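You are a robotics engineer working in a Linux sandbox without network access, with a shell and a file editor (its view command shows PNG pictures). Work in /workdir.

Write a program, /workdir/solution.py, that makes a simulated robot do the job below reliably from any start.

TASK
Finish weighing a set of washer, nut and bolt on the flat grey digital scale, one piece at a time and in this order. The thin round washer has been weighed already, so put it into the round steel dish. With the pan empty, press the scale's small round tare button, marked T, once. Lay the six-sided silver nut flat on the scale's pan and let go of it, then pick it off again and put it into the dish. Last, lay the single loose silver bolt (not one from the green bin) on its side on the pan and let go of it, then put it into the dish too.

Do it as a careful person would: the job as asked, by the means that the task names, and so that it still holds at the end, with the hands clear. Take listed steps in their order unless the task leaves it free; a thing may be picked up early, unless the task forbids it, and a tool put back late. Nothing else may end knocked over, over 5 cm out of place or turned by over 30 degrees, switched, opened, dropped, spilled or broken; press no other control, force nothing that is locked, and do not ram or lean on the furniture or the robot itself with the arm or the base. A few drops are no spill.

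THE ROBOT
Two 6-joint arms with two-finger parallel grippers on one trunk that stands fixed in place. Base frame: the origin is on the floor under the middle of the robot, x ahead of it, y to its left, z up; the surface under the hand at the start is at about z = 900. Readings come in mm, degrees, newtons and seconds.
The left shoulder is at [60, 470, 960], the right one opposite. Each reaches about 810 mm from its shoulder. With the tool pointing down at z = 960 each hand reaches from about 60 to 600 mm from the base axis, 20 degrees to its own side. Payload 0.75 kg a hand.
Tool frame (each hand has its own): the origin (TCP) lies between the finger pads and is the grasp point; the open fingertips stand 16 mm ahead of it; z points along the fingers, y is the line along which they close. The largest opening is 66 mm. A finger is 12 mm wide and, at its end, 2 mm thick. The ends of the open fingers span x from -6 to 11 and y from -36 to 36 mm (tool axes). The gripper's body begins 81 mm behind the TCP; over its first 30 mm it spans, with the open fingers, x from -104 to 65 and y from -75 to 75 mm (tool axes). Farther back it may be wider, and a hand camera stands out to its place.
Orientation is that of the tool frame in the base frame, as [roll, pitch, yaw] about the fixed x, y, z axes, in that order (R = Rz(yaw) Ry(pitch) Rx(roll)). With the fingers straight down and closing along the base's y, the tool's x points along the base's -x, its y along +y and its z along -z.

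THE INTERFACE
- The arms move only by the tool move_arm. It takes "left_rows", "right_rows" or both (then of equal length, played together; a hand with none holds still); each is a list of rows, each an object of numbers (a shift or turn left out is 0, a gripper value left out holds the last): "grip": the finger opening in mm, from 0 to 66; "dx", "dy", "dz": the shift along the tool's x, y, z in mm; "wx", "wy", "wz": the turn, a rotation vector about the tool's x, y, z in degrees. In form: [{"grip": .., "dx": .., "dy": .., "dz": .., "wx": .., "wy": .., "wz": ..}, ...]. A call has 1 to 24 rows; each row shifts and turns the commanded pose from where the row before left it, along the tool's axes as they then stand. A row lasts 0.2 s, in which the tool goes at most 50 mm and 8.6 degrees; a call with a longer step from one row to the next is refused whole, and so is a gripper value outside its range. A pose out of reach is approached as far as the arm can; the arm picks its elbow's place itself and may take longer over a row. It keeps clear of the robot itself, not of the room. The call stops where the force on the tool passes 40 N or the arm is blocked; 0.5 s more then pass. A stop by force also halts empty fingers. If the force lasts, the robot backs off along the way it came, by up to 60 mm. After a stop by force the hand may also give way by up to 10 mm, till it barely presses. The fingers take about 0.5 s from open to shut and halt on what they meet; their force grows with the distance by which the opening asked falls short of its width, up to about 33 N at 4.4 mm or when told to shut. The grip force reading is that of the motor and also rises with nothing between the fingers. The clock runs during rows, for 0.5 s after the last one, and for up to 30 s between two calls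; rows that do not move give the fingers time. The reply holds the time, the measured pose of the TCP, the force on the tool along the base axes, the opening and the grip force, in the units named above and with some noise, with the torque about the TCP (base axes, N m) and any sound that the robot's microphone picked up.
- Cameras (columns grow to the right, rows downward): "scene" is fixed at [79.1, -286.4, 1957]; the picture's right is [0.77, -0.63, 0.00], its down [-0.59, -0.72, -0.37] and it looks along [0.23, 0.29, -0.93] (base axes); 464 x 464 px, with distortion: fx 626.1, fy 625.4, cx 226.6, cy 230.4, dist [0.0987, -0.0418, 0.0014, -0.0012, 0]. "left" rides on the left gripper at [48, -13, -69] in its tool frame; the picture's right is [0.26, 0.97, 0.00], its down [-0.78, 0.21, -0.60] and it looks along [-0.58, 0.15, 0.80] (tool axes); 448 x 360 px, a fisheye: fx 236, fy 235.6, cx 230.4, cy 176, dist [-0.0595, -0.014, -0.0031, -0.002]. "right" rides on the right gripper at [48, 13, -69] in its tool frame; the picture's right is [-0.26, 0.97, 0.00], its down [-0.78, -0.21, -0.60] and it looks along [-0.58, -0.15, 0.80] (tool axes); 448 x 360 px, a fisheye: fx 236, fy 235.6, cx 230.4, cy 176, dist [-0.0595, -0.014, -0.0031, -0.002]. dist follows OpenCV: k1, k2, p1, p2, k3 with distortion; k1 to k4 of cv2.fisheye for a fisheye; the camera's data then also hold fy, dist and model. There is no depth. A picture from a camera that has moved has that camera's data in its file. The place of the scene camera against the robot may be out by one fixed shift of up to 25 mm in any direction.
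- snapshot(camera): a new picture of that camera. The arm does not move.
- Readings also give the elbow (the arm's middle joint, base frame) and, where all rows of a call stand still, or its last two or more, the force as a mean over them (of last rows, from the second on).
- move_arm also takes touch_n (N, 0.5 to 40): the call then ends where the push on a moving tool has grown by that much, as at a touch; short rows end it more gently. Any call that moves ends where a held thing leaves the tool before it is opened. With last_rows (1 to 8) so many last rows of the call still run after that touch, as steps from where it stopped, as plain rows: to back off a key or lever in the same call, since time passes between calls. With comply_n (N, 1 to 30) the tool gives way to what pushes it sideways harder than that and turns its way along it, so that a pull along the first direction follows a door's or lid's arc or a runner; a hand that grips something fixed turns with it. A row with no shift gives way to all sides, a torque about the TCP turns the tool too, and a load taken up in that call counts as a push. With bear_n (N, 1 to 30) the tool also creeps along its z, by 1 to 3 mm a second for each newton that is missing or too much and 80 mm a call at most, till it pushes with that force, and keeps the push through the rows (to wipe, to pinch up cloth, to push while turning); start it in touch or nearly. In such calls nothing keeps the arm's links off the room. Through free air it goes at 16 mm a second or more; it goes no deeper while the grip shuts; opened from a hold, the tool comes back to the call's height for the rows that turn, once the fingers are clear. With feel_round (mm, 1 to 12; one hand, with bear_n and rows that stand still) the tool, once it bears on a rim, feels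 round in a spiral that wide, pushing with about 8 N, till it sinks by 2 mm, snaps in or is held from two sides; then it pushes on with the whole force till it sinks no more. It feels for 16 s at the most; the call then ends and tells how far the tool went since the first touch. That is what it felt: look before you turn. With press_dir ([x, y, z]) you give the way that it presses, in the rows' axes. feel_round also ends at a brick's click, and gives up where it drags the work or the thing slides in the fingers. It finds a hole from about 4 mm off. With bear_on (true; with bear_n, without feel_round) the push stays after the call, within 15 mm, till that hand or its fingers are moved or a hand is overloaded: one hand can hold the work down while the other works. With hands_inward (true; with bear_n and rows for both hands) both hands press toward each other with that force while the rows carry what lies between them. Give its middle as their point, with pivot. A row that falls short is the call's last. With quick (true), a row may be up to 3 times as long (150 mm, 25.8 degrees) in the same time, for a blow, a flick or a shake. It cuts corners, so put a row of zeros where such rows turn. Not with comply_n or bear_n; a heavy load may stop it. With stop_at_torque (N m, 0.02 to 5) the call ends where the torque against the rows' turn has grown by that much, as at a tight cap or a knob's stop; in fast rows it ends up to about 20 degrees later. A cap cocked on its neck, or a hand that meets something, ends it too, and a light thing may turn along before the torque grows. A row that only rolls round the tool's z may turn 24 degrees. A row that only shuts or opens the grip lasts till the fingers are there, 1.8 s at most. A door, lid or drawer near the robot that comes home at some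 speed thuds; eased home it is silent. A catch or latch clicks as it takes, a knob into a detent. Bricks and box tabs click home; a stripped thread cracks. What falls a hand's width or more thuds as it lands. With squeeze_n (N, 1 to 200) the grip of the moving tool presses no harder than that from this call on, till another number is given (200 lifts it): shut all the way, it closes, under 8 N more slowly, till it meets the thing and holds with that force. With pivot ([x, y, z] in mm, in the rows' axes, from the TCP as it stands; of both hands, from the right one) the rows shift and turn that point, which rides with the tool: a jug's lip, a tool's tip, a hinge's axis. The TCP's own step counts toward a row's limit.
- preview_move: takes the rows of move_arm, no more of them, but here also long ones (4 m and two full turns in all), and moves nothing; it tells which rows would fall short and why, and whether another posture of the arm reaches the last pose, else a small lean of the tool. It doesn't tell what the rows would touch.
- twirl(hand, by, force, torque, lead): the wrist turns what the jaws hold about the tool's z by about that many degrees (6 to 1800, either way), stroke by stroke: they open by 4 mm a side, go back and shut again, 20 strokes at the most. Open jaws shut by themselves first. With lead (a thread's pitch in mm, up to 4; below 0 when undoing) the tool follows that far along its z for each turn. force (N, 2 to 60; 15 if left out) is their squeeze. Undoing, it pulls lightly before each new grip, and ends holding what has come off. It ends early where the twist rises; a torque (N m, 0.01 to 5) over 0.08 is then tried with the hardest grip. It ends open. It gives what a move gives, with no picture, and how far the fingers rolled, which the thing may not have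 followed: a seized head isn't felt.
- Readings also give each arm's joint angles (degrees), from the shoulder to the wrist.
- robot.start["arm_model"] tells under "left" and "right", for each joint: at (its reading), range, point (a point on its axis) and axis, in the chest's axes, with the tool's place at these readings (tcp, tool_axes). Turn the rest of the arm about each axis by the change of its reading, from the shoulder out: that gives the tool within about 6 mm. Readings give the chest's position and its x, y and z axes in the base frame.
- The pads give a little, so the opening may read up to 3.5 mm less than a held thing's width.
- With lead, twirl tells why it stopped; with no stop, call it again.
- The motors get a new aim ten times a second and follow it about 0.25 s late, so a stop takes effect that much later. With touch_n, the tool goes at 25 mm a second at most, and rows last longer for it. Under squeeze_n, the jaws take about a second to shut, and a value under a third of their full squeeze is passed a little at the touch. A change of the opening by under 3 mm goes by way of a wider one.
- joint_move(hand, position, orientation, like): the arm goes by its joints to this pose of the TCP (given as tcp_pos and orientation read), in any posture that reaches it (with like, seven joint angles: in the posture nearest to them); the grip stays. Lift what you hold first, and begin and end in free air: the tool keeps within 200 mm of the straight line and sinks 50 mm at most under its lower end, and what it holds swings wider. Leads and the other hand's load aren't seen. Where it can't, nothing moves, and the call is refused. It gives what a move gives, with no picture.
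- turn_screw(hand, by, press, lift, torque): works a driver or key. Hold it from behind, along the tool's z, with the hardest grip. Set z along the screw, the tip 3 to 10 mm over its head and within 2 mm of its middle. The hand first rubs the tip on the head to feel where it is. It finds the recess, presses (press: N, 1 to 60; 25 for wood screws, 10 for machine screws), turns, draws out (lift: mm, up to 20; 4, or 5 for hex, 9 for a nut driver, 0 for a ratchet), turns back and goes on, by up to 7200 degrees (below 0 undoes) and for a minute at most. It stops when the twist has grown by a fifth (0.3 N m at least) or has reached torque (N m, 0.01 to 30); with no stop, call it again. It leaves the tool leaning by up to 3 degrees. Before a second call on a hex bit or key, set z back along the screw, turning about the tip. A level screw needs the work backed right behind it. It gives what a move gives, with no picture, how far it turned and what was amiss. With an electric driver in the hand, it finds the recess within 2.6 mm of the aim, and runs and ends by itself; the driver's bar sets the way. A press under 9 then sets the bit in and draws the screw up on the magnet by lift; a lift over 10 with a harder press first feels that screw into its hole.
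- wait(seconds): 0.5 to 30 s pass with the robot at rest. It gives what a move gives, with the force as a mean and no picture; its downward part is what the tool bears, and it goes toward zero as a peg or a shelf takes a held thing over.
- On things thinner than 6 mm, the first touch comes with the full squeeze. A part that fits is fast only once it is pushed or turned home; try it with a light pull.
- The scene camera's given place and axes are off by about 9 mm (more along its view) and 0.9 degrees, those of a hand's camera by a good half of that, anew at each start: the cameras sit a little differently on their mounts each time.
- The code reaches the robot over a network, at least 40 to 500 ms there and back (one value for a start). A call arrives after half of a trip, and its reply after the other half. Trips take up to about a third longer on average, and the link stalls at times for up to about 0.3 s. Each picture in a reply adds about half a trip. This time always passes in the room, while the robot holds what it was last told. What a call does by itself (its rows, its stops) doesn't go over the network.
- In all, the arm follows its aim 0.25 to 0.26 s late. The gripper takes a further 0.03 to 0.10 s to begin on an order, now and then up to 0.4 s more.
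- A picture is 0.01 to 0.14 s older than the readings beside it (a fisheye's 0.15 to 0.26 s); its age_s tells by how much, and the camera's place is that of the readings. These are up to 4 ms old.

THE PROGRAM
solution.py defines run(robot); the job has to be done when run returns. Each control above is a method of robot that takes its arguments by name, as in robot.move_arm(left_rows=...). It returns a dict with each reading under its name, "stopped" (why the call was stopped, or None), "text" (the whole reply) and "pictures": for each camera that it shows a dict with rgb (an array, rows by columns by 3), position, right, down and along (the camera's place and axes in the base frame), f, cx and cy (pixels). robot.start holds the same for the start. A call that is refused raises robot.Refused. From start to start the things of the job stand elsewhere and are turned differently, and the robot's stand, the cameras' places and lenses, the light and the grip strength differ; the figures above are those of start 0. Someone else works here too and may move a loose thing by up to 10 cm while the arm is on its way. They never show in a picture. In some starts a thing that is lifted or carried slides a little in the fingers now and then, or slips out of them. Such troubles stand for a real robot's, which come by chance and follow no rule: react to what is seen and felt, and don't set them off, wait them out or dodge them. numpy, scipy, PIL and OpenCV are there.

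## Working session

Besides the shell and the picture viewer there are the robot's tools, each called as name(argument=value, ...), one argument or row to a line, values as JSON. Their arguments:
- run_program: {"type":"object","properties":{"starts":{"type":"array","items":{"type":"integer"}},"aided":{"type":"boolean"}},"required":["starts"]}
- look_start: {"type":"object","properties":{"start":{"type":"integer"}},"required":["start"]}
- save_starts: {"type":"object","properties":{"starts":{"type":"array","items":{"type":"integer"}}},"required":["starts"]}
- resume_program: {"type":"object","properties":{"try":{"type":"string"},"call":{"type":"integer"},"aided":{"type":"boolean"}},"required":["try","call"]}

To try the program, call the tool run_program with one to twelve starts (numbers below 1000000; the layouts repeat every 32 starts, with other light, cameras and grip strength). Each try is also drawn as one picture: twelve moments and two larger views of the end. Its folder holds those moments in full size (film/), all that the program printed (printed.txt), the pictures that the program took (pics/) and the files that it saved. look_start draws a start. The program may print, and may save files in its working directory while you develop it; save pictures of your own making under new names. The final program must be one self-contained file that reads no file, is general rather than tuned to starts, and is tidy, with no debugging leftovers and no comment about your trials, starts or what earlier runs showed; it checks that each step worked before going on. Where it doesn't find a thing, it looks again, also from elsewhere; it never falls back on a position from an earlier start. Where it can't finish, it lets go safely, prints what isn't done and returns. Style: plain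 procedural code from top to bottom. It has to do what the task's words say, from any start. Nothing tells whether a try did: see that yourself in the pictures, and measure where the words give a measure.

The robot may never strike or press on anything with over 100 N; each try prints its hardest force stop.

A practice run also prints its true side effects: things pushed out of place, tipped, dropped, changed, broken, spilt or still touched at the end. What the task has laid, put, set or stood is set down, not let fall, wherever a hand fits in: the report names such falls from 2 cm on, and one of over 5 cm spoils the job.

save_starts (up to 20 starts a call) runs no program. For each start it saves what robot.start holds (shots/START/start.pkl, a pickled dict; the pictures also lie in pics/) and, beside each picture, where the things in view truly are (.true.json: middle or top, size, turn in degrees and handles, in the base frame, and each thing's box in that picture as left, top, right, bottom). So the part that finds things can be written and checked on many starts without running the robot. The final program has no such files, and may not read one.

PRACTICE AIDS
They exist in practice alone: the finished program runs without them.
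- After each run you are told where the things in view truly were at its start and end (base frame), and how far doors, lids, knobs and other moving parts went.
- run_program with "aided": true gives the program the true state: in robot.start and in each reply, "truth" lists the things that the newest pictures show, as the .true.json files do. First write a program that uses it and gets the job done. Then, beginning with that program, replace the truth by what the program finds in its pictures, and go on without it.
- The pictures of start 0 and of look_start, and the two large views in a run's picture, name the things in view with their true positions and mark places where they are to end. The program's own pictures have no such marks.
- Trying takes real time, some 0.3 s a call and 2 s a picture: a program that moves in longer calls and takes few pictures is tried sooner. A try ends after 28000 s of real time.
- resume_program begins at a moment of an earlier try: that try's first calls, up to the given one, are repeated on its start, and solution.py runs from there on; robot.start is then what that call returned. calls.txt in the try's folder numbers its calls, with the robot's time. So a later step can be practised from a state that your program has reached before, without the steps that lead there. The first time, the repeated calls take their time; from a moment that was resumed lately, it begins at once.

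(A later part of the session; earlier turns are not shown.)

View /workdir/tmp/a.png

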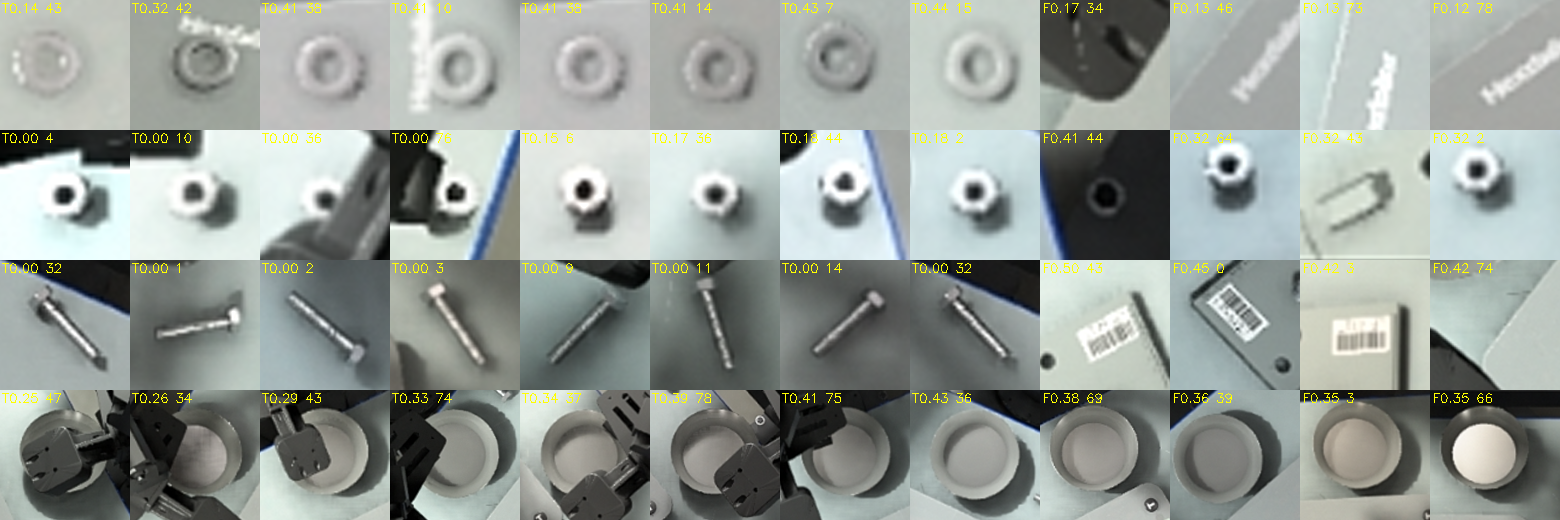

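```bash
cd /workdir; ls; ls src dev; wc -l src/*.py dev/*.py; cat src/00_head.py src/10_kin.py
```

```text
__pycache__
dev
pics
runs
shots
solution.py
src
start0
tmp
dev:
build.sh
cam.py
data.py
efit.py
efit2.py
exp1.py
ffit.py
k2.py
kin.py
lib0.py
load.py
sfit.py
stub.py
t1.py
t10.py
t11.py
t12.py
t13.py
t2.py
t3.py
t4.py
t5.py
t6.py
t7.py
t8.py
t9.py
view.py
wrap.py

src:
00_head.py
10_kin.py
20_cam.py
30_see.py
35_clutter.py
40_plan.py
50_act.py
60_job.py
   62 src/00_head.py
  249 src/10_kin.py
  291 src/20_cam.py
  142 src/30_see.py
   30 src/35_clutter.py
  143 src/40_plan.py
   70 src/50_act.py
  158 src/60_job.py
   20 dev/cam.py
   29 dev/data.py
   28 dev/efit.py
   28 dev/efit2.py
   69 dev/exp1.py
   30 dev/ffit.py
   34 dev/k2.py
   23 dev/kin.py
   40 dev/lib0.py
   11 dev/load.py
   47 dev/sfit.py
   21 dev/stub.py
    9 dev/t1.py
   20 dev/t10.py
   22 dev/t11.py
   32 dev/t12.py
   39 dev/t13.py
   33 dev/t2.py
    6 dev/t3.py
   22 dev/t4.py
   10 dev/t5.py
   11 dev/t6.py
   22 dev/t7.py
   19 dev/t8.py
    7 dev/t9.py
   10 dev/view.py
   61 dev/wrap.py
 1848 total
"""Finish weighing a washer, a nut and a bolt on a digital scale.

The scene camera maps the bench. Each hand camera is calibrated against its own
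fingertips, and each arm against the outline of the scale. Every piece is then
homed in on with the hand camera, and every step is checked before the next.

Units are mm, degrees and newtons. The world frame is the base frame as the
scene camera shows it. A stance of a hand is [x, y, z, heading, lean]: the place
of the fingertips, and the way and the angle by which the fingers lean outward.
"""
import cv2
import numpy as np
from scipy.ndimage import binary_fill_holes, correlate1d, map_coordinates, maximum_filter1d
from scipy.optimize import least_squares
from scipy.signal import fftconvolve
from scipy.spatial.transform import Rotation

UP = np.array([0.0, 0.0, 1.0])
HANDS = ("left", "right")
BENCH_Z = 900.0

# Shapes. The scale's own y axis points from its pan to its display.
SCALE_Z = BENCH_Z + 18.0
SCALE_HALF = np.array([85.0, 110.0])
DISPLAY_AT, DISPLAY_HALF = np.array([0.0, 85.8, 0.0]), np.array([30.5, 12.5])
BUTTON_AT, BUTTON_RADIUS = np.array([-55.0, 86.0, 3.0]), 8.6
PAN_AT, PAN_HALF = np.array([0.0, -18.0, 0.0]), np.array([73.0, 70.0])
RIM_RADIUS, RIM_Z = 58.8, BENCH_Z + 29.5
FLOOR_RADIUS, FLOOR_Z = 43.2, BENCH_Z + 4.0
CARRY_Z, CRUISE_Z = RIM_Z + 14.0, BENCH_Z + 75.0
HIGH, LOW = 55.0, 14.0
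LEANS = np.arange(5.0, 46.0, 5.0)

# Per piece: the turn after which a grasp repeats, the change of lean that it
# bears, a wide and a tight opening to straddle it, the openings that show it is
# held, its height, and its footprint as discs [along its axis, radius].
PIECES = {
    "washer": dict(period=0, tilt=12, straddle=(40, 31), held=(18.5, 25.5), height=3.0, discs=[[0, 12]]),
    "nut": dict(period=60, tilt=3, straddle=(34, 23), held=(12.5, 19.5), height=8.0, discs=[[0, 9]]),
    "bolt": dict(period=180, tilt=6, straddle=(28, 17), held=(6.0, 11.5), height=17.0,
                 discs=[[24, 10], [12, 5], [0, 5], [-12, 5], [-24, 5]]),
}

# Joints: give in degrees per N m, sag in degrees per metre of overhang, and friction
# in N m when turning forward and back. The shoulder's grows with each mm of reach.
GIVE = np.array([0.36, 0.36, 0.21, 0.5, 0.65, 0.0])
SAG = np.array([0.0, 1.8, 7.6, 0.0, 0.0, 0.0])
FRICTION = np.array([[-0.35, -0.66, -1.3, -0.1, -0.35, 0.0], [0.35, 1.05, 1.8, 0.1, 0.35, 0.0]])
FRICTION_PER_REACH = np.array([-0.0024, 0.0048])
JOINT_ERROR = np.array([1.5, 1.0, 1.2, 3.0, 2.5, 3.5, 25.0, 25.0, 12.0])
WRIST_TO_TOOL = np.array([[0.0, 0.0, 1.0], [0.0, 1.0, 0.0], [-1.0, 0.0, 0.0]])

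# The gripper as balls [x, y, z, radius] in tool axes; a finger's y is from its pad.
FINGER_BALLS = np.array([[3, 0, 11, 4], [3, 1, 0, 8], [3, 3, -14, 12], [4, 7, -32, 18], [4, 14, -55, 24]], float)
BODY_BALLS = np.array([[0, -52, -102, 32], [0, 0, -102, 34], [0, 52, -102, 32], [50, 0, -78, 22],
                       [-45, 0, -112, 24], [-84, 0, -112, 32], [-100, 0, -135, 34],
                       [0, 0, -150, 42], [0, 0, -200, 48]], float)


class Trouble(Exception):
    """A step that could not be done."""


# ---------------------------------------------------------------- geometry

def turn(axis, degrees):
    """Rotation matrices about the x, y or z axis."""
    a = np.radians(np.asarray(degrees, float))
    i, j = (axis + 1) % 3, (axis + 2) % 3
    R = np.zeros(a.shape + (3, 3))
    R[..., axis, axis] = 1
    R[..., i, i] = R[..., j, j] = np.cos(a)
    R[..., j, i], R[..., i, j] = np.sin(a), -np.sin(a)
    return R


def spin(degrees):
    """Rotation matrix of a rotation vector."""
    return Rotation.from_rotvec(degrees, degrees=True).as_matrix()


def wrap(degrees, period=360.0):
    return (degrees + period / 2) % period - period / 2


def way(degrees):
    """Level unit vectors with these headings."""
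    return turn(2, degrees)[..., 0]


def apart(a, b):
    """Level distance."""
    return np.linalg.norm((np.asarray(a)[..., :2] - np.asarray(b)[..., :2]), axis=-1)


def grid(*axes):
    return np.stack(np.meshgrid(*axes, indexing="ij"), -1).reshape(-1, len(axes)).astype(float)


def on_scale(scale, points):
    """World places of points given in the scale's own axes."""
    return points @ turn(2, scale[2]).T + [scale[0], scale[1], SCALE_Z]


def beyond_scale(scale, points, middle=(0.0, 0.0), half=SCALE_HALF):
    """Level distance outside the scale, or a rectangle on it; below 0 inside."""
    own = (points[..., :2] - scale[:2]) @ turn(2, scale[2])[:2, :2]
    over = np.abs(own - middle[:2]) - half
    return np.linalg.norm(np.maximum(over, 0), axis=-1) + np.minimum(over.max(-1), 0)


def ground(cell, points):
    """Height of what a thing at these places lies on."""
    z = np.where(beyond_scale(cell["scale"], points) < 0, SCALE_Z, BENCH_Z)
    return np.where(apart(points, cell["dish"]) < RIM_RADIUS - 6, FLOOR_Z, z)


# ---------------------------------------------------------------- kinematics

def forward(arm, q):
    """Tool pose for joint angles: waist, shoulder, elbow and the three of the wrist."""
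    upper = turn(2, q[..., 0]) @ turn(1, q[..., 1])
    fore = upper @ turn(1, q[..., 2])
    R = fore @ turn(0, q[..., 3]) @ turn(1, q[..., 4]) @ turn(0, q[..., 5]) @ WRIST_TO_TOOL
    a, b, c = arm["links"]
    return arm["shoulder"] + a * upper[..., 0] + b * fore[..., 0] + c * R[..., 2], R


def inverse(arm, p, R):
    """Joint angles for a tool pose; out of reach, the elbow comes out straight."""
    a, b, c = arm["links"]
    w = p - c * R[..., 2] - arm["shoulder"]
    d = np.linalg.norm(w, axis=-1)
    elbow = np.arccos(np.clip((d * d - a * a - b * b) / (2 * a * b), -1, 1))
    rise = np.arcsin(w[..., 2] / d) + np.arctan2(b * np.sin(elbow), a + b * np.cos(elbow))
    q0, q1, q2 = np.degrees([np.arctan2(w[..., 1], w[..., 0]), -rise, elbow])
    W = np.swapaxes(turn(2, q0) @ turn(1, q1 + q2), -1, -2) @ R @ WRIST_TO_TOOL.T
    wrist = np.degrees([np.arctan2(W[..., 1, 0], -W[..., 2, 0]), np.arccos(np.clip(W[..., 0, 0], -1, 1)),
                        np.arctan2(W[..., 0, 1], W[..., 0, 2])])
    return np.stack([q0, q1, q2, *wrist], -1)


def true_pose(arm, q, error=None):
    """Where the tool really is when the motors read q."""
    error = arm["error"] if error is None else error
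    p, R = forward(arm, q + error[:6])
    return p + error[6:], R


def tip_offset(stance):
    """From the TCP to the point under the grasp, level with the lowest fingertip corner."""
    heading, lean = stance[..., 3], stance[..., 4]
    R = turn(2, heading) @ turn(1, 180 - lean)
    ahead = 4.8 * np.clip(1 - lean / 38, 0.1, 1)
    return R @ [8.1, 0.0, 16.0] + way(heading) * ahead[..., None], R


def stance_pose(stance):
    offset, R = tip_offset(stance)
    return stance[..., :3] - offset, R


def stance_joints(arm, stance):
    p, R = stance_pose(stance)
    return inverse(arm, p - arm["error"][6:], R) - arm["error"][:6]


def stance_now(arm):
    p, R = true_pose(arm, arm["q"])
    heading = np.degrees(np.arctan2(-R[0, 1], R[1, 1]))
    stance = np.r_[p, heading, np.degrees(np.arctan2(R[:, 2] @ way(heading), -R[2, 2]))]
    stance[:3] += tip_offset(stance)[0]
    return stance


def outward(arm, points):
    """Heading from the shoulder to these places."""
    d = points[..., :2] - arm["shoulder"][:2]
    return np.degrees(np.arctan2(d[..., 1], d[..., 0]))


def joint_levers(arm, q):
    """Each joint's axis, and the wrist's and the fingertips' motion per radian in metres."""
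    upper = turn(2, q[0]) @ turn(1, q[1])
    fore = upper @ turn(1, q[2])
    R = forward(arm, q)[1]
    a, b, c = arm["links"]
    elbow = a * upper[:, 0]
    wrist = elbow + b * fore[:, 0]
    axes = np.array([UP, upper[:, 1], upper[:, 1], fore[:, 0], (fore @ turn(0, q[3]))[:, 1], R[:, 2]])
    pivots = np.array([0 * UP, 0 * UP, elbow, wrist, wrist, wrist])
    return axes, np.cross(axes, wrist - pivots) / 1000, np.cross(axes, wrist + (c + 16) * R[:, 2] - pivots) / 1000


def read(arm, reply):
    """Take over an arm's readings. The force reading tells how hard each motor pulls."""
    hand = arm["hand"]
    R = Rotation.from_euler("xyz", reply[hand + "_orientation"], degrees=True).as_matrix()
    arm["q"] = inverse(arm, np.array(reply[hand + "_tcp_pos"], float), R)
    arm["opening"] = reply[hand + "_opening"]
    axes, at_wrist, _ = joint_levers(arm, arm["q"])
    force = reply.get(hand + "_mean force", reply[hand + "_ft_force"])
    arm["torque"] = np.r_[at_wrist[:3] @ force, axes[3:] @ reply[hand + "_moment"]]


def make_arm(start, hand):
    model = start["arm_model"][hand]
    points = np.array(list(model["point"]) + [model["tcp"]]) + start["chest position"]
    arm = dict(hand=hand, shoulder=points[1], links=np.linalg.norm(np.diff(points[[1, 3, 5, 7]], axis=0), axis=1),
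               error=np.zeros(9), sightings=[], holds=None, parked=False)
    read(arm, start)
    p, R = forward(arm, arm["q"])
    place, axes = camera_pose(start["pictures"][hand])
    arm["mount"] = R.T @ (place - p), R.T @ axes
    return arm


# ---------------------------------------------------------------- motion

def play(cell, arm, rows, **options):
    """Play rows, ending with still ones that settle the arm and average the force."""
    rows = rows + [{"dx": 0.0}] * 2
    for first in range(0, len(rows), 24):
        reply = cell["robot"].move_arm(**{arm["hand"] + "_rows": rows[first:first + 24]}, **options)
        read(arm, reply)
        cell["clicks"] += "click" in str(reply.get("heard"))
        if reply["stopped"]:
            break
    return reply


def follow(cell, arm, stances, press=0.0, grip=None):
    """Go through the stances, a row each, pushing down by `press` at the last.

    The joints are soft and stick, so each is aimed beyond its goal by what its
    friction, the arm's weight and the push will take.
    """
    q, torque = arm["q"], arm["torque"]
    aims = [q - GIVE * torque]
    for goal in stance_joints(arm, stances):
        goal[2] = max(goal[2], 8.0)
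        friction = FRICTION.copy()
        friction[:, 1] += FRICTION_PER_REACH * apart(forward(arm, goal)[0], arm["shoulder"])
        moved = np.abs(goal - q) > 0.06
        torque = np.where(moved, np.where(goal > q, friction[0], friction[1]), np.clip(torque, *friction))
        q = np.where(moved, goal, q)
        aims.append(q - GIVE * torque)
    if press:
        torque[1] = friction[0, 1]
        push = joint_levers(arm, q)[2][:, 2] * press
        aims += [q - GIVE * (torque + share * push) for share in (0.0, 0.5, 1.0)]
    p, R = forward(arm, np.array([aim + SAG * joint_levers(arm, aim)[1][:, 2] for aim in aims]))
    rows = []
    for i in range(len(aims) - 1):
        twist = Rotation.from_matrix(R[i].T @ R[i + 1]).as_rotvec(degrees=True)
        count = int(max(np.linalg.norm(p[i + 1] - p[i]) / 49, np.linalg.norm(twist) / 8.4)) + 1
        for k in range(count):
            shift = (p[i + 1] - p[i]) @ R[i] @ spin(twist * k / count)
            rows.append(dict(zip(("dx", "dy", "dz", "wx", "wy", "wz"), (np.r_[shift, twist] / count).tolist())))
    if grip is not None:
        rows[0]["grip"] = float(grip)
    arm["parked"] = False
    return play(cell, arm, rows)


def between(arm, a, b, shares):
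    """Stances on the line from a to b, turning the way that spares the wrist."""
    ends = np.array([a, b], float)
    ends[:, 3] = wrap(ends[:, 3] - outward(arm, ends))
    path = ends[0] + np.asarray(shares)[:, None] * (ends[1] - ends[0])
    path[:, 3] += outward(arm, path)
    return path


def line(arm, a, b, pace):
    """Rows' stances from a to b, `pace` mm a row at most, starting and ending gently."""
    samples = between(arm, a, b, np.linspace(0, 1, 9))
    swing = np.abs(wrap(np.diff(samples[:, 3:], axis=0))).sum(0)
    count = int(1.6 * max(np.linalg.norm(b[:3] - a[:3]) / pace, np.linalg.norm(swing) / 7.0)) + 1
    t = np.arange(1, count + 1) / count
    return between(arm, a, b, t - 0.6 * np.sin(2 * np.pi * t) / (2 * np.pi))


def glide(cell, arm, *stops, pace=30.0, **options):
    """Move along straight lines through the stops."""
    stops = [stance_now(arm), *stops]
    return follow(cell, arm, np.vstack([line(arm, a, b, pace) for a, b in zip(stops, stops[1:])]), **options)


def settle(cell, arm, stance, within=1.5):
    """Correct the stance until the readings agree with it."""
    for _ in range(3):
        if np.linalg.norm(stance_now(arm)[:3] - stance[:3]) < within:
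            break
        glide(cell, arm, stance, pace=8.0)


def set_grip(cell, arm, opening, **options):
    return play(cell, arm, [{"grip": float(opening)}], **options)


def raised(stance, by):
    return stance + by * np.eye(5)[2]



def backed(stance, by):
    """The stance `by` higher, and drawn back so that the hand camera keeps the place in view."""
    back = np.array(stance, float)
    back[..., :3] += by * (UP - 0.6 * np.tan(np.radians(stance[..., 4:])) * way(stance[..., 3]))
    return back
```

```bash
cd /workdir; cat src/20_cam.py src/30_see.py src/35_clutter.py
```

```text
# ---------------------------------------------------------------- cameras

def camera_pose(picture):
    u, _, vt = np.linalg.svd(np.array([picture["right"], picture["down"], picture["along"]], float).T)
    return np.array(picture["position"], float), u @ vt


def pixels(lens, q):
    """Pixels of points given in the camera's axes."""
    k = lens["dist"]
    if lens["model"] == "fisheye":
        r = np.hypot(q[..., 0], q[..., 1]) + 1e-9
        angle = np.arctan2(r, q[..., 2])
        bent = np.where(angle < 1.3, angle * np.polyval([*k[3::-1], 1.0], angle ** 2), 9.0)
        x, y = q[..., 0] * bent / r, q[..., 1] * bent / r
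    else:
        a, b = q[..., 0] / q[..., 2], q[..., 1] / q[..., 2]
        r2 = a * a + b * b
        gain = np.polyval([k[4], k[1], k[0], 1.0], np.minimum(r2, 0.8))
        x = a * gain + 2 * k[2] * a * b + k[3] * (r2 + 2 * a * a)
        y = b * gain + k[2] * (r2 + 2 * b * b) + 2 * k[3] * a * b
    return np.stack([lens["cx"] + lens["f"] * x, lens["cy"] + lens["fy"] * y], -1)


def project(view, points):
    return pixels(view["lens"], (points - view["place"]) @ view["axes"])


def sample(image, uv, outside=0.0):
    return map_coordinates(image, [uv[..., 1], uv[..., 0]], order=1, cval=outside)


def blur(image, sigma):
    return cv2.GaussianBlur(image, (0, 0), sigma)


def slope(image):
    """The gradient as a complex number: along the columns + i along the rows."""
    return (cv2.Sobel(image, -1, 1, 0) + 1j * cv2.Sobel(image, -1, 0, 1)) / 8


def make_view(picture, place, axes):
    """A picture with its camera. `tint` tells the greenish bench from grey things, also in shadow."""
    rgb = blur(picture["rgb"].astype(np.float32), 0.6) + 4
    grey = rgb.mean(2)
    seen = np.ones(grey.shape, np.float32)
    lens = {key: picture[key] for key in ("f", "fy", "cx", "cy", "dist", "model")}
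    if lens["model"] == "fisheye":
        rows, columns = np.indices(grey.shape)
        seen[np.hypot(columns - lens["cx"], rows - lens["cy"]) > 0.93 * lens["f"]] = 0
    return dict(lens=lens, place=place, axes=axes, seen=seen, light=np.log(grey + 16),
                tint=np.log(rgb[..., 1] / rgb[..., 0]),
                has_tint=((grey > 40) & (rgb[..., 1] < 256)).astype(np.float32))


def hand_camera(arm, q, error=None):
    p, R = true_pose(arm, q, error)
    return dict(place=p + R @ arm["mount"][0], axes=R @ arm["mount"][1])


def hand_view(cell, arm):
    """A new picture of the hand camera, with the fingers masked out."""
    picture = cell["robot"].snapshot(camera=arm["hand"])["pictures"][arm["hand"]]
    view = make_view(picture, **hand_camera(arm, arm["q"]))
    mask_fingers(arm, view)
    return view


def mask_fingers(arm, view):
    corners = np.array([[9, -0.8, 17], [-2.4, -0.8, 17], [9, 2.6, 17], [13.5, 12, -4], [-10, 1, -4], [13.5, 0, -4],
                        [26, 34, -30], [26, 2, -30], [-20, 3, -30], [30, 50, -55], [30, 2, -55], [-30, 5, -58]])
    for side in (1, -1):
        points = (corners + [0, arm["opening"] / 2, 0]) * [1, side, 1]
        for part in (points[:6], points[3:9], points[6:]):
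            uv = pixels(view["lens"], (part - arm["mount"][0]) @ arm["mount"][1])
            cv2.fillConvexPoly(view["seen"], cv2.convexHull(np.round(uv).astype(np.int32)), 0.0)


def trace_edges(uv, normal, reach, step_image, usable=None):
    """Along each normal, find the strongest rise of the image within `reach` pixels."""
    steps = np.arange(-reach - 3, reach + 3.01, 0.5)
    along = np.c_[-normal[:, 1], normal[:, 0]]
    spots = (uv[:, None, None] + steps[:, None, None] * normal[:, None, None]
             + np.array([-1.2, 0.0, 1.2])[:, None] * along[:, None, None])
    kernel = np.arange(-6, 7) * np.exp(-np.arange(-6, 7) ** 2 / 10.0)
    rise = correlate1d(sample(step_image, spots).mean(2), kernel / kernel[7:].sum(), axis=1)
    rise[:, :6] = rise[:, -6:] = -9
    if usable is not None:
        rise[maximum_filter1d((sample(usable, spots) < 0.99).any(2), 9, axis=1)] = -9
    best = np.clip(np.argmax(rise - 0.2 * (steps / reach) ** 2, 1), 1, len(steps) - 2)
    before, peak, after = (rise[np.arange(len(uv)), best + k] for k in (-1, 0, 1))
    offset = steps[best] + 0.5 * np.clip(0.5 * (before - after) / (before - 2 * peak + after - 1e-9), -1, 1)
    return uv + normal * offset[:, None], np.where(np.minimum(before, after) > -5, peak, 0)


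def edge_normals(view, points, tangents):
    """Pixels of edge points, and the unit normals to the right of their tangents."""
    uv = project(view, points)
    along = project(view, points + 0.3 * tangents) - uv
    along /= np.linalg.norm(along, axis=1)[:, None] + 1e-9
    return uv, np.c_[-along[:, 1], along[:, 0]]


def finger_outline(opening):
    """Points and tangents of the two fingertips' silhouettes, in tool axes."""
    edges = [([12.15, 10.42, -4], [8.09, 1.97, 16], np.linspace(0, 0.88, 10)),
             ([8.09, 0.12, 16], [-1.48, -0.07, 15.7], np.linspace(0.25, 0.75, 6)),
             ([-1.48, -0.07, 15.7], [-8.68, 1.93, -4], np.linspace(0.15, 1, 10))]
    points = np.vstack([a + np.outer(t, np.subtract(b, a)) for a, b, t in edges]) + [0, opening / 2, 0]
    tangents = np.vstack([np.tile(np.subtract(b, a) / 20, (len(t), 1)) for a, b, t in edges])
    return np.vstack([points, points * [1, -1, 1]]), np.vstack([tangents, tangents * [-1, 1, -1]])


def calibrate_mount(arm, views):
    """Find where the camera sits on the hand from the open fingertips, dark on a light ground."""
    light = np.max([view["light"] for view in views], axis=0)
    points, tangents = finger_outline(66.0)
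    mount = dict(lens=views[0]["lens"], place=arm["mount"][0], axes=arm["mount"][1])
    shifts = grid(np.arange(-18, 18.1, 0.75), np.arange(-18, 18.1, 0.75), np.arange(-21, 21.1, 1.5))
    normal = edge_normals(mount, points, tangents)[1]
    uv = project(mount, points - shifts[:, None])
    contrast = np.clip(sample(light, uv + 2 * normal) - sample(light, uv - 2 * normal), -0.2, 0.6).mean(1)
    guess = np.r_[shifts[contrast.argmax()], 0, 0, 0]

    def moved(x):
        return dict(mount, place=mount["place"] + x[:3], axes=spin(x[3:]) @ mount["axes"])

    grey = np.exp(light) / 60
    for reach in (4, 2):
        uv, normal = edge_normals(moved(guess), points, tangents)
        found, strength = trace_edges(uv, normal, reach, grey)
        fit = least_squares(lambda x: np.r_[((project(moved(x), points) - found) * normal).sum(1) * (strength > 0.25),
                                            x / [40, 40, 40, 1, 1, 1]], guess, loss="soft_l1", f_scale=0.3)
        guess = fit.x
    if np.sum((strength > 0.25) & (np.abs(fit.fun[:-6]) < 0.7)) < 0.6 * len(points):
        return False
    arm["mount"] = moved(guess)["place"], moved(guess)["axes"]
    return True


# ---------------------------------------------------------------- matching on a level plane

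def circle(radius, z=0.0, count=32):
    """Points and counter-clockwise tangents."""
    angles = np.arange(count) * 360.0 / count
    return radius * way(angles) + z * UP, way(angles + 90)


def rectangle(half, corner, spacing):
    points, tangents = [], []
    for quarter in range(4):
        a, b = half if quarter % 2 == 0 else half[::-1]
        end = b - max(corner, 2.5)
        side = np.linspace(-end, end, int(2 * end / spacing) + 1)
        bend = np.linspace(0, 90, int(corner * 1.57 / spacing) + 2)[1:-1]
        places = np.vstack([np.c_[0 * side + a, side, 0 * side], [a - corner, b - corner, 0] + corner * way(bend)])
        points.append(places @ turn(2, 90 * quarter).T)
        tangents.append(way(np.r_[0 * side, bend] + 90 * (quarter + 1)))
    return np.vstack(points), np.vstack(tangents)


def level_map(view, middle, half, step):
    """A grid of places round `middle` (x down the rows, y along the columns) and their pixels."""
    counts = np.ceil(np.broadcast_to(half, 2) / step)
    x, y = np.meshgrid(*[np.arange(-n, n + 1) * step for n in counts], indexing="ij")
    places = np.stack([x, y, 0 * x], -1) + middle
    return places, project(view, places)


def correlate(field, offsets, values, step):
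    """For every cell, the mean over the offsets (x, y in mm) of field * conjugate(value)."""
    cells = offsets[:, 1::-1] / step
    half = int(np.abs(cells).max()) + 2
    kernel = np.zeros((2 * half + 1, 2 * half + 1), complex)
    low = np.floor(cells).astype(int)
    for corner in ((0, 0), (0, 1), (1, 0), (1, 1)):
        share = np.prod(1 - np.abs(low + corner - cells), axis=1)
        column, row = (half - low - corner).T
        np.add.at(kernel, (row, column), share * np.conj(values))
    return fftconvolve(field, kernel / len(offsets), mode="same").real


def peak(score):
    return np.unravel_index(np.argmax(score), score.shape)


# ---------------------------------------------------------------- the scale

def scale_outline(eye):
    """Edges of the scale as seen from `eye`, in its own axes, with the greener or lighter side to the right.

    The third result marks the button's edge, which shows in light rather than in tint.
    """
    body, display = rectangle(SCALE_HALF, 21.5, 5), rectangle(DISPLAY_HALF, 0, 3)
    button = circle(BUTTON_RADIUS, count=16)
    near_side = (np.cross(body[1], UP) * (eye - body[0])).sum(1) > 0
    body[0][:, 2] = np.where(near_side, -4.4, -1.4)
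    points = np.vstack([body[0], display[0] + DISPLAY_AT, button[0] + BUTTON_AT * [1, 1, 0.25]])
    return points, np.vstack([body[1], -display[1], button[1]]), np.arange(len(points)) >= len(points) - 16


def seek_scale(view, middle, half, yaws, step=4.0):
    """Best match of the scale's outline and display: its score and [x, y, yaw]."""
    places, uv = level_map(view, np.r_[middle[:2], SCALE_Z], np.add(half, 140), step)
    usable = (sample(view["seen"] * view["has_tint"], uv) > 0.99).astype(np.float32)
    tint = blur(sample(blur(view["tint"], 1.0), uv) * usable, 0.8) / (blur(usable, 0.8) + 1e-3)
    edge = slope(tint) * cv2.erode(usable, np.ones((3, 3)))
    field = edge / np.hypot(np.abs(edge), 0.012)
    points, tangents, button = scale_outline(np.zeros(3))
    best = -1.0, None
    for yaw in yaws:
        R = turn(2, yaw)
        normal = np.cross(tangents[~button], UP) @ R.T
        score = correlate(field, points[~button] @ R.T, normal[:, 1] + 1j * normal[:, 0], step)
        if score.max() > best[0]:
            best = score.max(), np.r_[places[peak(score)][:2], yaw]
    return best


def fit_scale(view, scale, slack, reaches):
    """Fit the scale's edges by moving the camera and the scale.

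    slack: how far the camera may shift and turn, and the scale may shift and turn.
    Returns the corrected view, the scale, and the edges that agree.
    """
    slack = np.repeat(slack, [3, 3, 2, 1])

    def moved(x):
        x = x * slack
        return dict(view, place=view["place"] + x[:3], axes=spin(x[3:6]) @ view["axes"]), scale + x[6:]

    def misfit(x):
        camera, stand = moved(x)
        return np.r_[((project(camera, on_scale(stand, points)) - found) * normal).sum(1) * clear, x]

    guess = np.zeros(9)
    for reach in reaches:
        camera, stand = moved(guess)
        R = turn(2, stand[2])
        points, tangents, button = scale_outline((camera["place"] - on_scale(stand, 0 * UP)) @ R)
        uv, normal = edge_normals(camera, on_scale(stand, points), tangents @ R.T)
        found, strength = trace_edges(uv, normal, reach, view["tint"] / 0.07, view["seen"] * view["has_tint"])
        found[button], strength[button] = trace_edges(uv[button], normal[button], reach, view["light"] / 0.7,
                                                      view["seen"])
        clear = (strength > 0.3) & (strength < 2.0)
        fit = least_squares(misfit, guess, loss="cauchy", f_scale=max(reach / 5, 0.5))
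        guess = fit.x
    camera, stand = moved(guess)
    good = clear & (np.abs(fit.fun[:-9]) < 1.0)
    return camera, stand, dict(lens=view["lens"], points=on_scale(stand, points[good]), uv=found[good],
                               normal=normal[good])


def learn_arm(arm, q, edges):
    """Add a sighting of the scale, and fit the joints' offsets and the arm's shift to all sightings."""
    arm["sightings"].append(dict(edges, q=q))

    def misfit(x):
        parts = []
        for age, s in enumerate(reversed(arm["sightings"])):
            view = dict(hand_camera(arm, s["q"], x * JOINT_ERROR), lens=s["lens"])
            parts.append(((project(view, s["points"]) - s["uv"]) * s["normal"]).sum(1) * (0.12 + 0.2 * 0.6 ** age))
        return np.concatenate(parts + [x])

    arm["error"] = least_squares(misfit, arm["error"] / JOINT_ERROR).x * JOINT_ERROR


def first_sighting(cell, view):
    """Edges of the scale in the view of an arm whose errors are still unknown."""
    scale, trials = cell["scale"], []
    for tilt in grid(np.arange(-7, 7.1, 3.5), np.arange(-7, 7.1, 3.5), [0]):
        tilted = dict(view, axes=spin(tilt) @ view["axes"])
        score, seen_at = seek_scale(tilted, scale, 70, scale[2] + np.arange(-12, 12.1, 3))
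        R = turn(2, scale[2] - seen_at[2])
        place = R @ (view["place"] - on_scale(seen_at, 0 * UP)) + on_scale(scale, 0 * UP)
        trials.append((score, dict(view, place=place, axes=R @ tilted["axes"])))
    trials.sort(key=lambda trial: -trial[0])
    fits = [fit_scale(trial, scale, [15, 4, 0, 0], (12, 8, 4, 2))[2] for _, trial in trials[:3]]
    return max(fits, key=lambda edges: len(edges["uv"]))


def look(cell, arm):
    """A hand view. Where it shows the scale as expected, it also refines the arm's calibration."""
    view = hand_view(cell, arm)
    camera, _, edges = fit_scale(view, cell["scale"], [3, 1, 0, 0], (6, 3, 2))
    if len(edges["uv"]) >= 70 and np.linalg.norm(camera["place"] - view["place"]) < 6:
        learn_arm(arm, arm["q"], edges)
        view.update(hand_camera(arm, arm["q"]))
    return view



# ---------------------------------------------------------------- finding the pieces and the dish

def rim_edges(sides, radius, z, face, crease, parts=1):
    """Samples of the edge round one end of a prism whose end faces along `face` * z.

    A row holds a point, the edge's run there, the normals of the two faces that
    meet, and how much the edge counts where both faces are in sight.
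    """
    normal = way(np.repeat(np.arange(sides) * 360.0 / sides + 90, parts))
    run = np.cross(UP, normal) * 2 * abs(radius) * np.tan(np.pi / sides) / parts
    points = radius * normal + run * np.tile(np.arange(parts) - (parts - 1) / 2, sides)[:, None] + z * UP
    return np.c_[points, run, normal, 0 * normal + face * UP, np.full(len(run), crease)]


def side_edges(sides, radius, low, high, crease, parts):
    """Samples of the edges along a prism, in the same form."""
    angles = np.repeat(np.arange(sides) * 360.0 / sides + 90, parts)
    heights = np.tile(low + (np.arange(parts) + 0.5) * (high - low) / parts, sides)
    points = radius / np.cos(np.pi / sides) * way(angles + 180 / sides) + heights[:, None] * UP
    return np.c_[points, 0 * points + (high - low) / parts * UP, way(angles), way(angles + 360 / sides),
                 np.full(len(points), crease)]


def laid_over(edges, R, at):
    moved = np.c_[(edges[:, :12].reshape(-1, 3) @ R.T).reshape(-1, 12), edges[:, 12]]
    moved[:, :3] += at
    return moved


def make_shapes():
    """Per thing: its edges, the turn after which it looks the same, a disc [middle, normal, radius]
    that hides what is behind it (a hole, if the radius is below 0), and a plain border round it."""
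    washer = [rim_edges(20, 11.9, 2.8, 1, 0.6), rim_edges(20, 11.9, 0.5, -1, 0), rim_edges(14, -5.6, 2.8, 1, 1)]
    nut = [rim_edges(6, 8.4, 7.6, 1, 0.6, 3), rim_edges(6, 8.4, 0.4, -1, 0, 3), side_edges(6, 8.4, 1, 7, 0.3, 2),
           rim_edges(12, -4.2, 8, 1, 1)]
    bolt = [rim_edges(6, 8.5, 28.7, 1, 0.6, 2), rim_edges(6, 8.5, 23.4, -1, 0.6, 2),
            side_edges(6, 8.5, 23.4, 28.7, 0.3, 1), side_edges(10, 4.5, -29, 22, 0, 6), rim_edges(10, 4.5, -29, -1, 0.6)]
    lying = turn(1, 87.2) @ turn(2, 90)
    dish = [rim_edges(48, RIM_RADIUS, RIM_Z - BENCH_Z, 1, 1), rim_edges(32, -FLOOR_RADIUS, 3.0, 1, 0.7)]
    return {
        "washer": dict(edges=np.vstack(washer), second=40, period=0, disc=None, border=circle(19, 1.0, 16)[0]),
        "nut": dict(edges=np.vstack(nut), second=48, period=60, disc=None, border=circle(19, 4.0, 16)[0]),
        "bolt": dict(edges=laid_over(np.vstack(bolt), lying, 8.1 * UP), second=30, period=360,
                     disc=(np.array([26.0, 0, 9.3]), np.array([1.0, 0, 0]), 9.0),
                     border=rectangle((46, 20), 12, 9)[0] + 7 * UP),
        "dish": dict(edges=np.vstack(dish), second=48, period=0, disc=((RIM_Z - BENCH_Z) * UP, UP, -RIM_RADIUS),
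                     border=circle(RIM_RADIUS + 30, 15.0, 16)[0]),
    }


SHAPES = make_shapes()
BAL, SOFT, EPS, PAR, BOR = 1.8, 0.9, 0.014, 0.2, 0.6


def edge_field(view, spread):
    """Layers: the doubled angle of sharp edges (so that light on dark and dark on light look alike) as
    two components, their strength, and where the picture counts. Soft shadows are left out."""
    gradient = slope(view["light"])
    power = np.maximum(np.abs(gradient) - SOFT * np.abs(slope(blur(view["light"], 2.5))), 0) ** 2
    strength = power / (0.5 * power + 0.5 * blur(power, 2.0) + EPS ** 2)
    doubled = 2 * np.angle(gradient)
    layers = np.dstack([strength * np.cos(doubled), strength * np.sin(doubled), strength, np.ones_like(power)])
    return blur(layers.astype(np.float32) * cv2.erode(view["seen"], np.ones((3, 3)))[..., None], spread)


def match(view, field, shape, poses):
    """How well a shape at each pose [x, y, z, yaw] fits the picture's edges, with a plain border round it.

    Edges that run in the shape's main direction count for less, so that a straight line doesn't pass for it.
    """
    edges, R = shape["edges"], turn(2, poses[:, 3])
    eye = ((view["place"] - poses[:, :3])[:, None] @ R)
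    sight = eye - edges[:, :3]
    facing = (sight * edges[:, 6:9]).sum(-1) > 0, (sight * edges[:, 9:12]).sum(-1) > 0
    weight = np.where(facing[0] != facing[1], 1.0, facing[0] * edges[:, 12])
    if shape["disc"] is not None:
        middle, normal, radius = shape["disc"]
        share = (middle - edges[:, :3]) @ normal / (sight @ normal + 1e-9)
        off = np.linalg.norm(edges[:, :3] + share[..., None] * sight - middle, axis=-1)
        weight[(share > 0.001) & (np.sign(radius) * off < radius) & (np.abs((middle - edges[:, :3]) @ normal) > 4)] = 0
    row, column = np.nonzero(weight)
    points = poses[row, :3] + np.einsum("nij,nj->ni", R[row], edges[column, :3])
    uv = project(view, points)
    run = (project(view, points + 0.1 * np.einsum("nij,nj->ni", R[row], edges[column, 3:6])) - uv) @ [1, 1j]
    weight = weight[row, column] * (np.abs(run) + 1e-6)
    across = -np.exp(2j * np.angle(run))
    bias = np.bincount(row, weight * across.real) - 1j * np.bincount(row, weight * across.imag)
    weight *= np.exp(-BAL * (across * bias[row]).real / np.bincount(row, weight)[row])
    fit = sample(field[..., 0], uv) * across.real + sample(field[..., 1], uv) * across.imag
    total, seen, fit = (np.bincount(2 * row + (column >= shape["second"]), weight * value, 2 * len(poses)).reshape(-1, 2)
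                        for value in (1.0, sample(field[..., 3], uv), fit))
    parts = fit / (np.maximum(seen, 0.75 * total) + 1e-6)
    border = project(view, poses[:, None, :3] + shape["border"] @ np.swapaxes(R, 1, 2))
    return 0.6 * parts[:, 0] + 0.4 * parts[:, 1] - PAR * np.ptp(parts, axis=1) - BOR * sample(field[..., 2], border, 0.3).mean(1)


def seek(view, name, places, step):
    """The best poses of a shape near the given places, `step` apart, as (score, pose), best first."""
    shape = SHAPES[name]
    size = np.median(np.linalg.norm(places - view["place"], axis=1)) / view["lens"]["f"]
    coarse, fine = edge_field(view, np.clip(0.4 * step / size, 0.6, 4.0)), edge_field(view, 0.6)
    if name != "dish":
        uv = project(view, places + PIECES[name]["height"] / 2 * UP)
        places = places[sample(blur(fine[..., 2], 5.0 / size), uv) > 0.1]
    turns = np.arange(0, max(shape["period"], 1), 15.0)
    poses = np.c_[np.repeat(places, len(turns), axis=0), np.tile(turns, len(places))]
    if not len(poses):
        return []
    scores = np.concatenate([match(view, coarse, shape, poses[k:k + 2000]) for k in range(0, len(poses), 2000)])
    nudges = step * grid([0, -1, 1], [0, -1, 1], [0], [0, -3, 3] if shape["period"] else [0])
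    for count, stride in ((80, 0.4), (40, 0.3), (12, 0.25), (8, 0.2), (6, 0.1), (6, 0.1)):
        kept = []
        while len(kept) < count and scores.max() > -9:
            kept.append(poses[scores.argmax()])
            near = step * (1.2 if count > 20 else 3.0)
            scores[(apart(poses, kept[-1]) < near) & (np.abs(wrap(poses[:, 3] - kept[-1][3])) < 5 * near)] = -9
        trials = np.array(kept)[:, None] + stride * nudges
        fits = match(view, fine, shape, trials.reshape(-1, 4)).reshape(len(kept), -1)
        poses, scores = trials[np.arange(len(kept)), fits.argmax(1)], fits.max(1)
    return [(scores[k], poses[k]) for k in np.argsort(-scores)]


def places_in_view(view, middle, reach, step):
    """A grid of bench places round `middle` that a view shows well enough."""
    span = np.arange(-np.ceil(reach / step), np.ceil(reach / step) + 1) * step
    places = grid(span + middle[0], span + middle[1], [BENCH_Z])
    places = places[apart(places, middle) <= reach]
    steep = apart(places, view["place"]) < 3.2 * (view["place"][2] - BENCH_Z)
    return places[steep & (sample(view["seen"], project(view, places + 12 * UP)) > 0.5)]


def unclaimed(cell, name, places):
    """Which places are not taken by the scale's controls or by another piece."""
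    scale = cell["scale"]
    free = (apart(places, on_scale(scale, BUTTON_AT)) > 15) & (beyond_scale(scale, places, DISPLAY_AT, DISPLAY_HALF) > 2)
    for other, pose in cell["pieces"].items():
        if other != name:
            middles, radii = footprint(other, pose)
            free &= (apart(places[:, None], middles) > radii + 3).all(1)
    return free


# ---------------------------------------------------------------- other things on the bench

def map_clutter(cell, view):
    """Note how far each pixel of the scene picture is from a sharp edge that is no part of the job."""
    sharp = (np.abs(slope(view["light"])) > 0.055).astype(np.uint8)
    outlines = [on_scale(cell["scale"], rectangle(SCALE_HALF + 13, 30, 10)[0]),
                cell["dish"] + circle(RIM_RADIUS + 22)[0]]
    for name, pose in cell["pieces"].items():
        outlines.append((footprint(name, pose)[0][:, None] + circle(26)[0]).reshape(-1, 3))
    for outline in outlines:
        cv2.fillConvexPoly(sharp, cv2.convexHull(np.round(project(view, outline)).astype(np.int32)), 0)
    _, labels, stats, _ = cv2.connectedComponentsWithStats(sharp)
    sharp[stats[labels, cv2.CC_STAT_AREA] < 30] = 0
    cell["clutter"] = dict(view, room=cv2.distanceTransform(1 - sharp, cv2.DIST_L2, 3))


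def clutter_cost(cell, spots, radii):
    """Cost of balls that, seen from above, overlap other equipment or the unseen beyond the picture.

    Heights are unknown, so the cost is mild; it counts from the scale's near edge on, as the work is in front.
    """
    view = cell["clutter"]
    uv, corner = project(view, spots), np.array(view["room"].shape[::-1]) - 1
    size = (spots - view["place"]) @ view["axes"][:, 2] / view["lens"]["f"]
    to_clutter = sample(view["room"], np.clip(uv, 0, corner)) * size - radii
    to_border = np.minimum(uv, corner - uv).min(-1) * size - radii
    cost = 3.0 * np.clip(1 - to_clutter / 20, 0, 2) ** 2 + 0.7 * np.clip(-to_border / 20, 0, 2) ** 2
    return (cost * np.clip((spots[..., 0] - cell["scale"][0]) / SCALE_HALF[0] + 0.8, 0, 1)).sum(-1)
```

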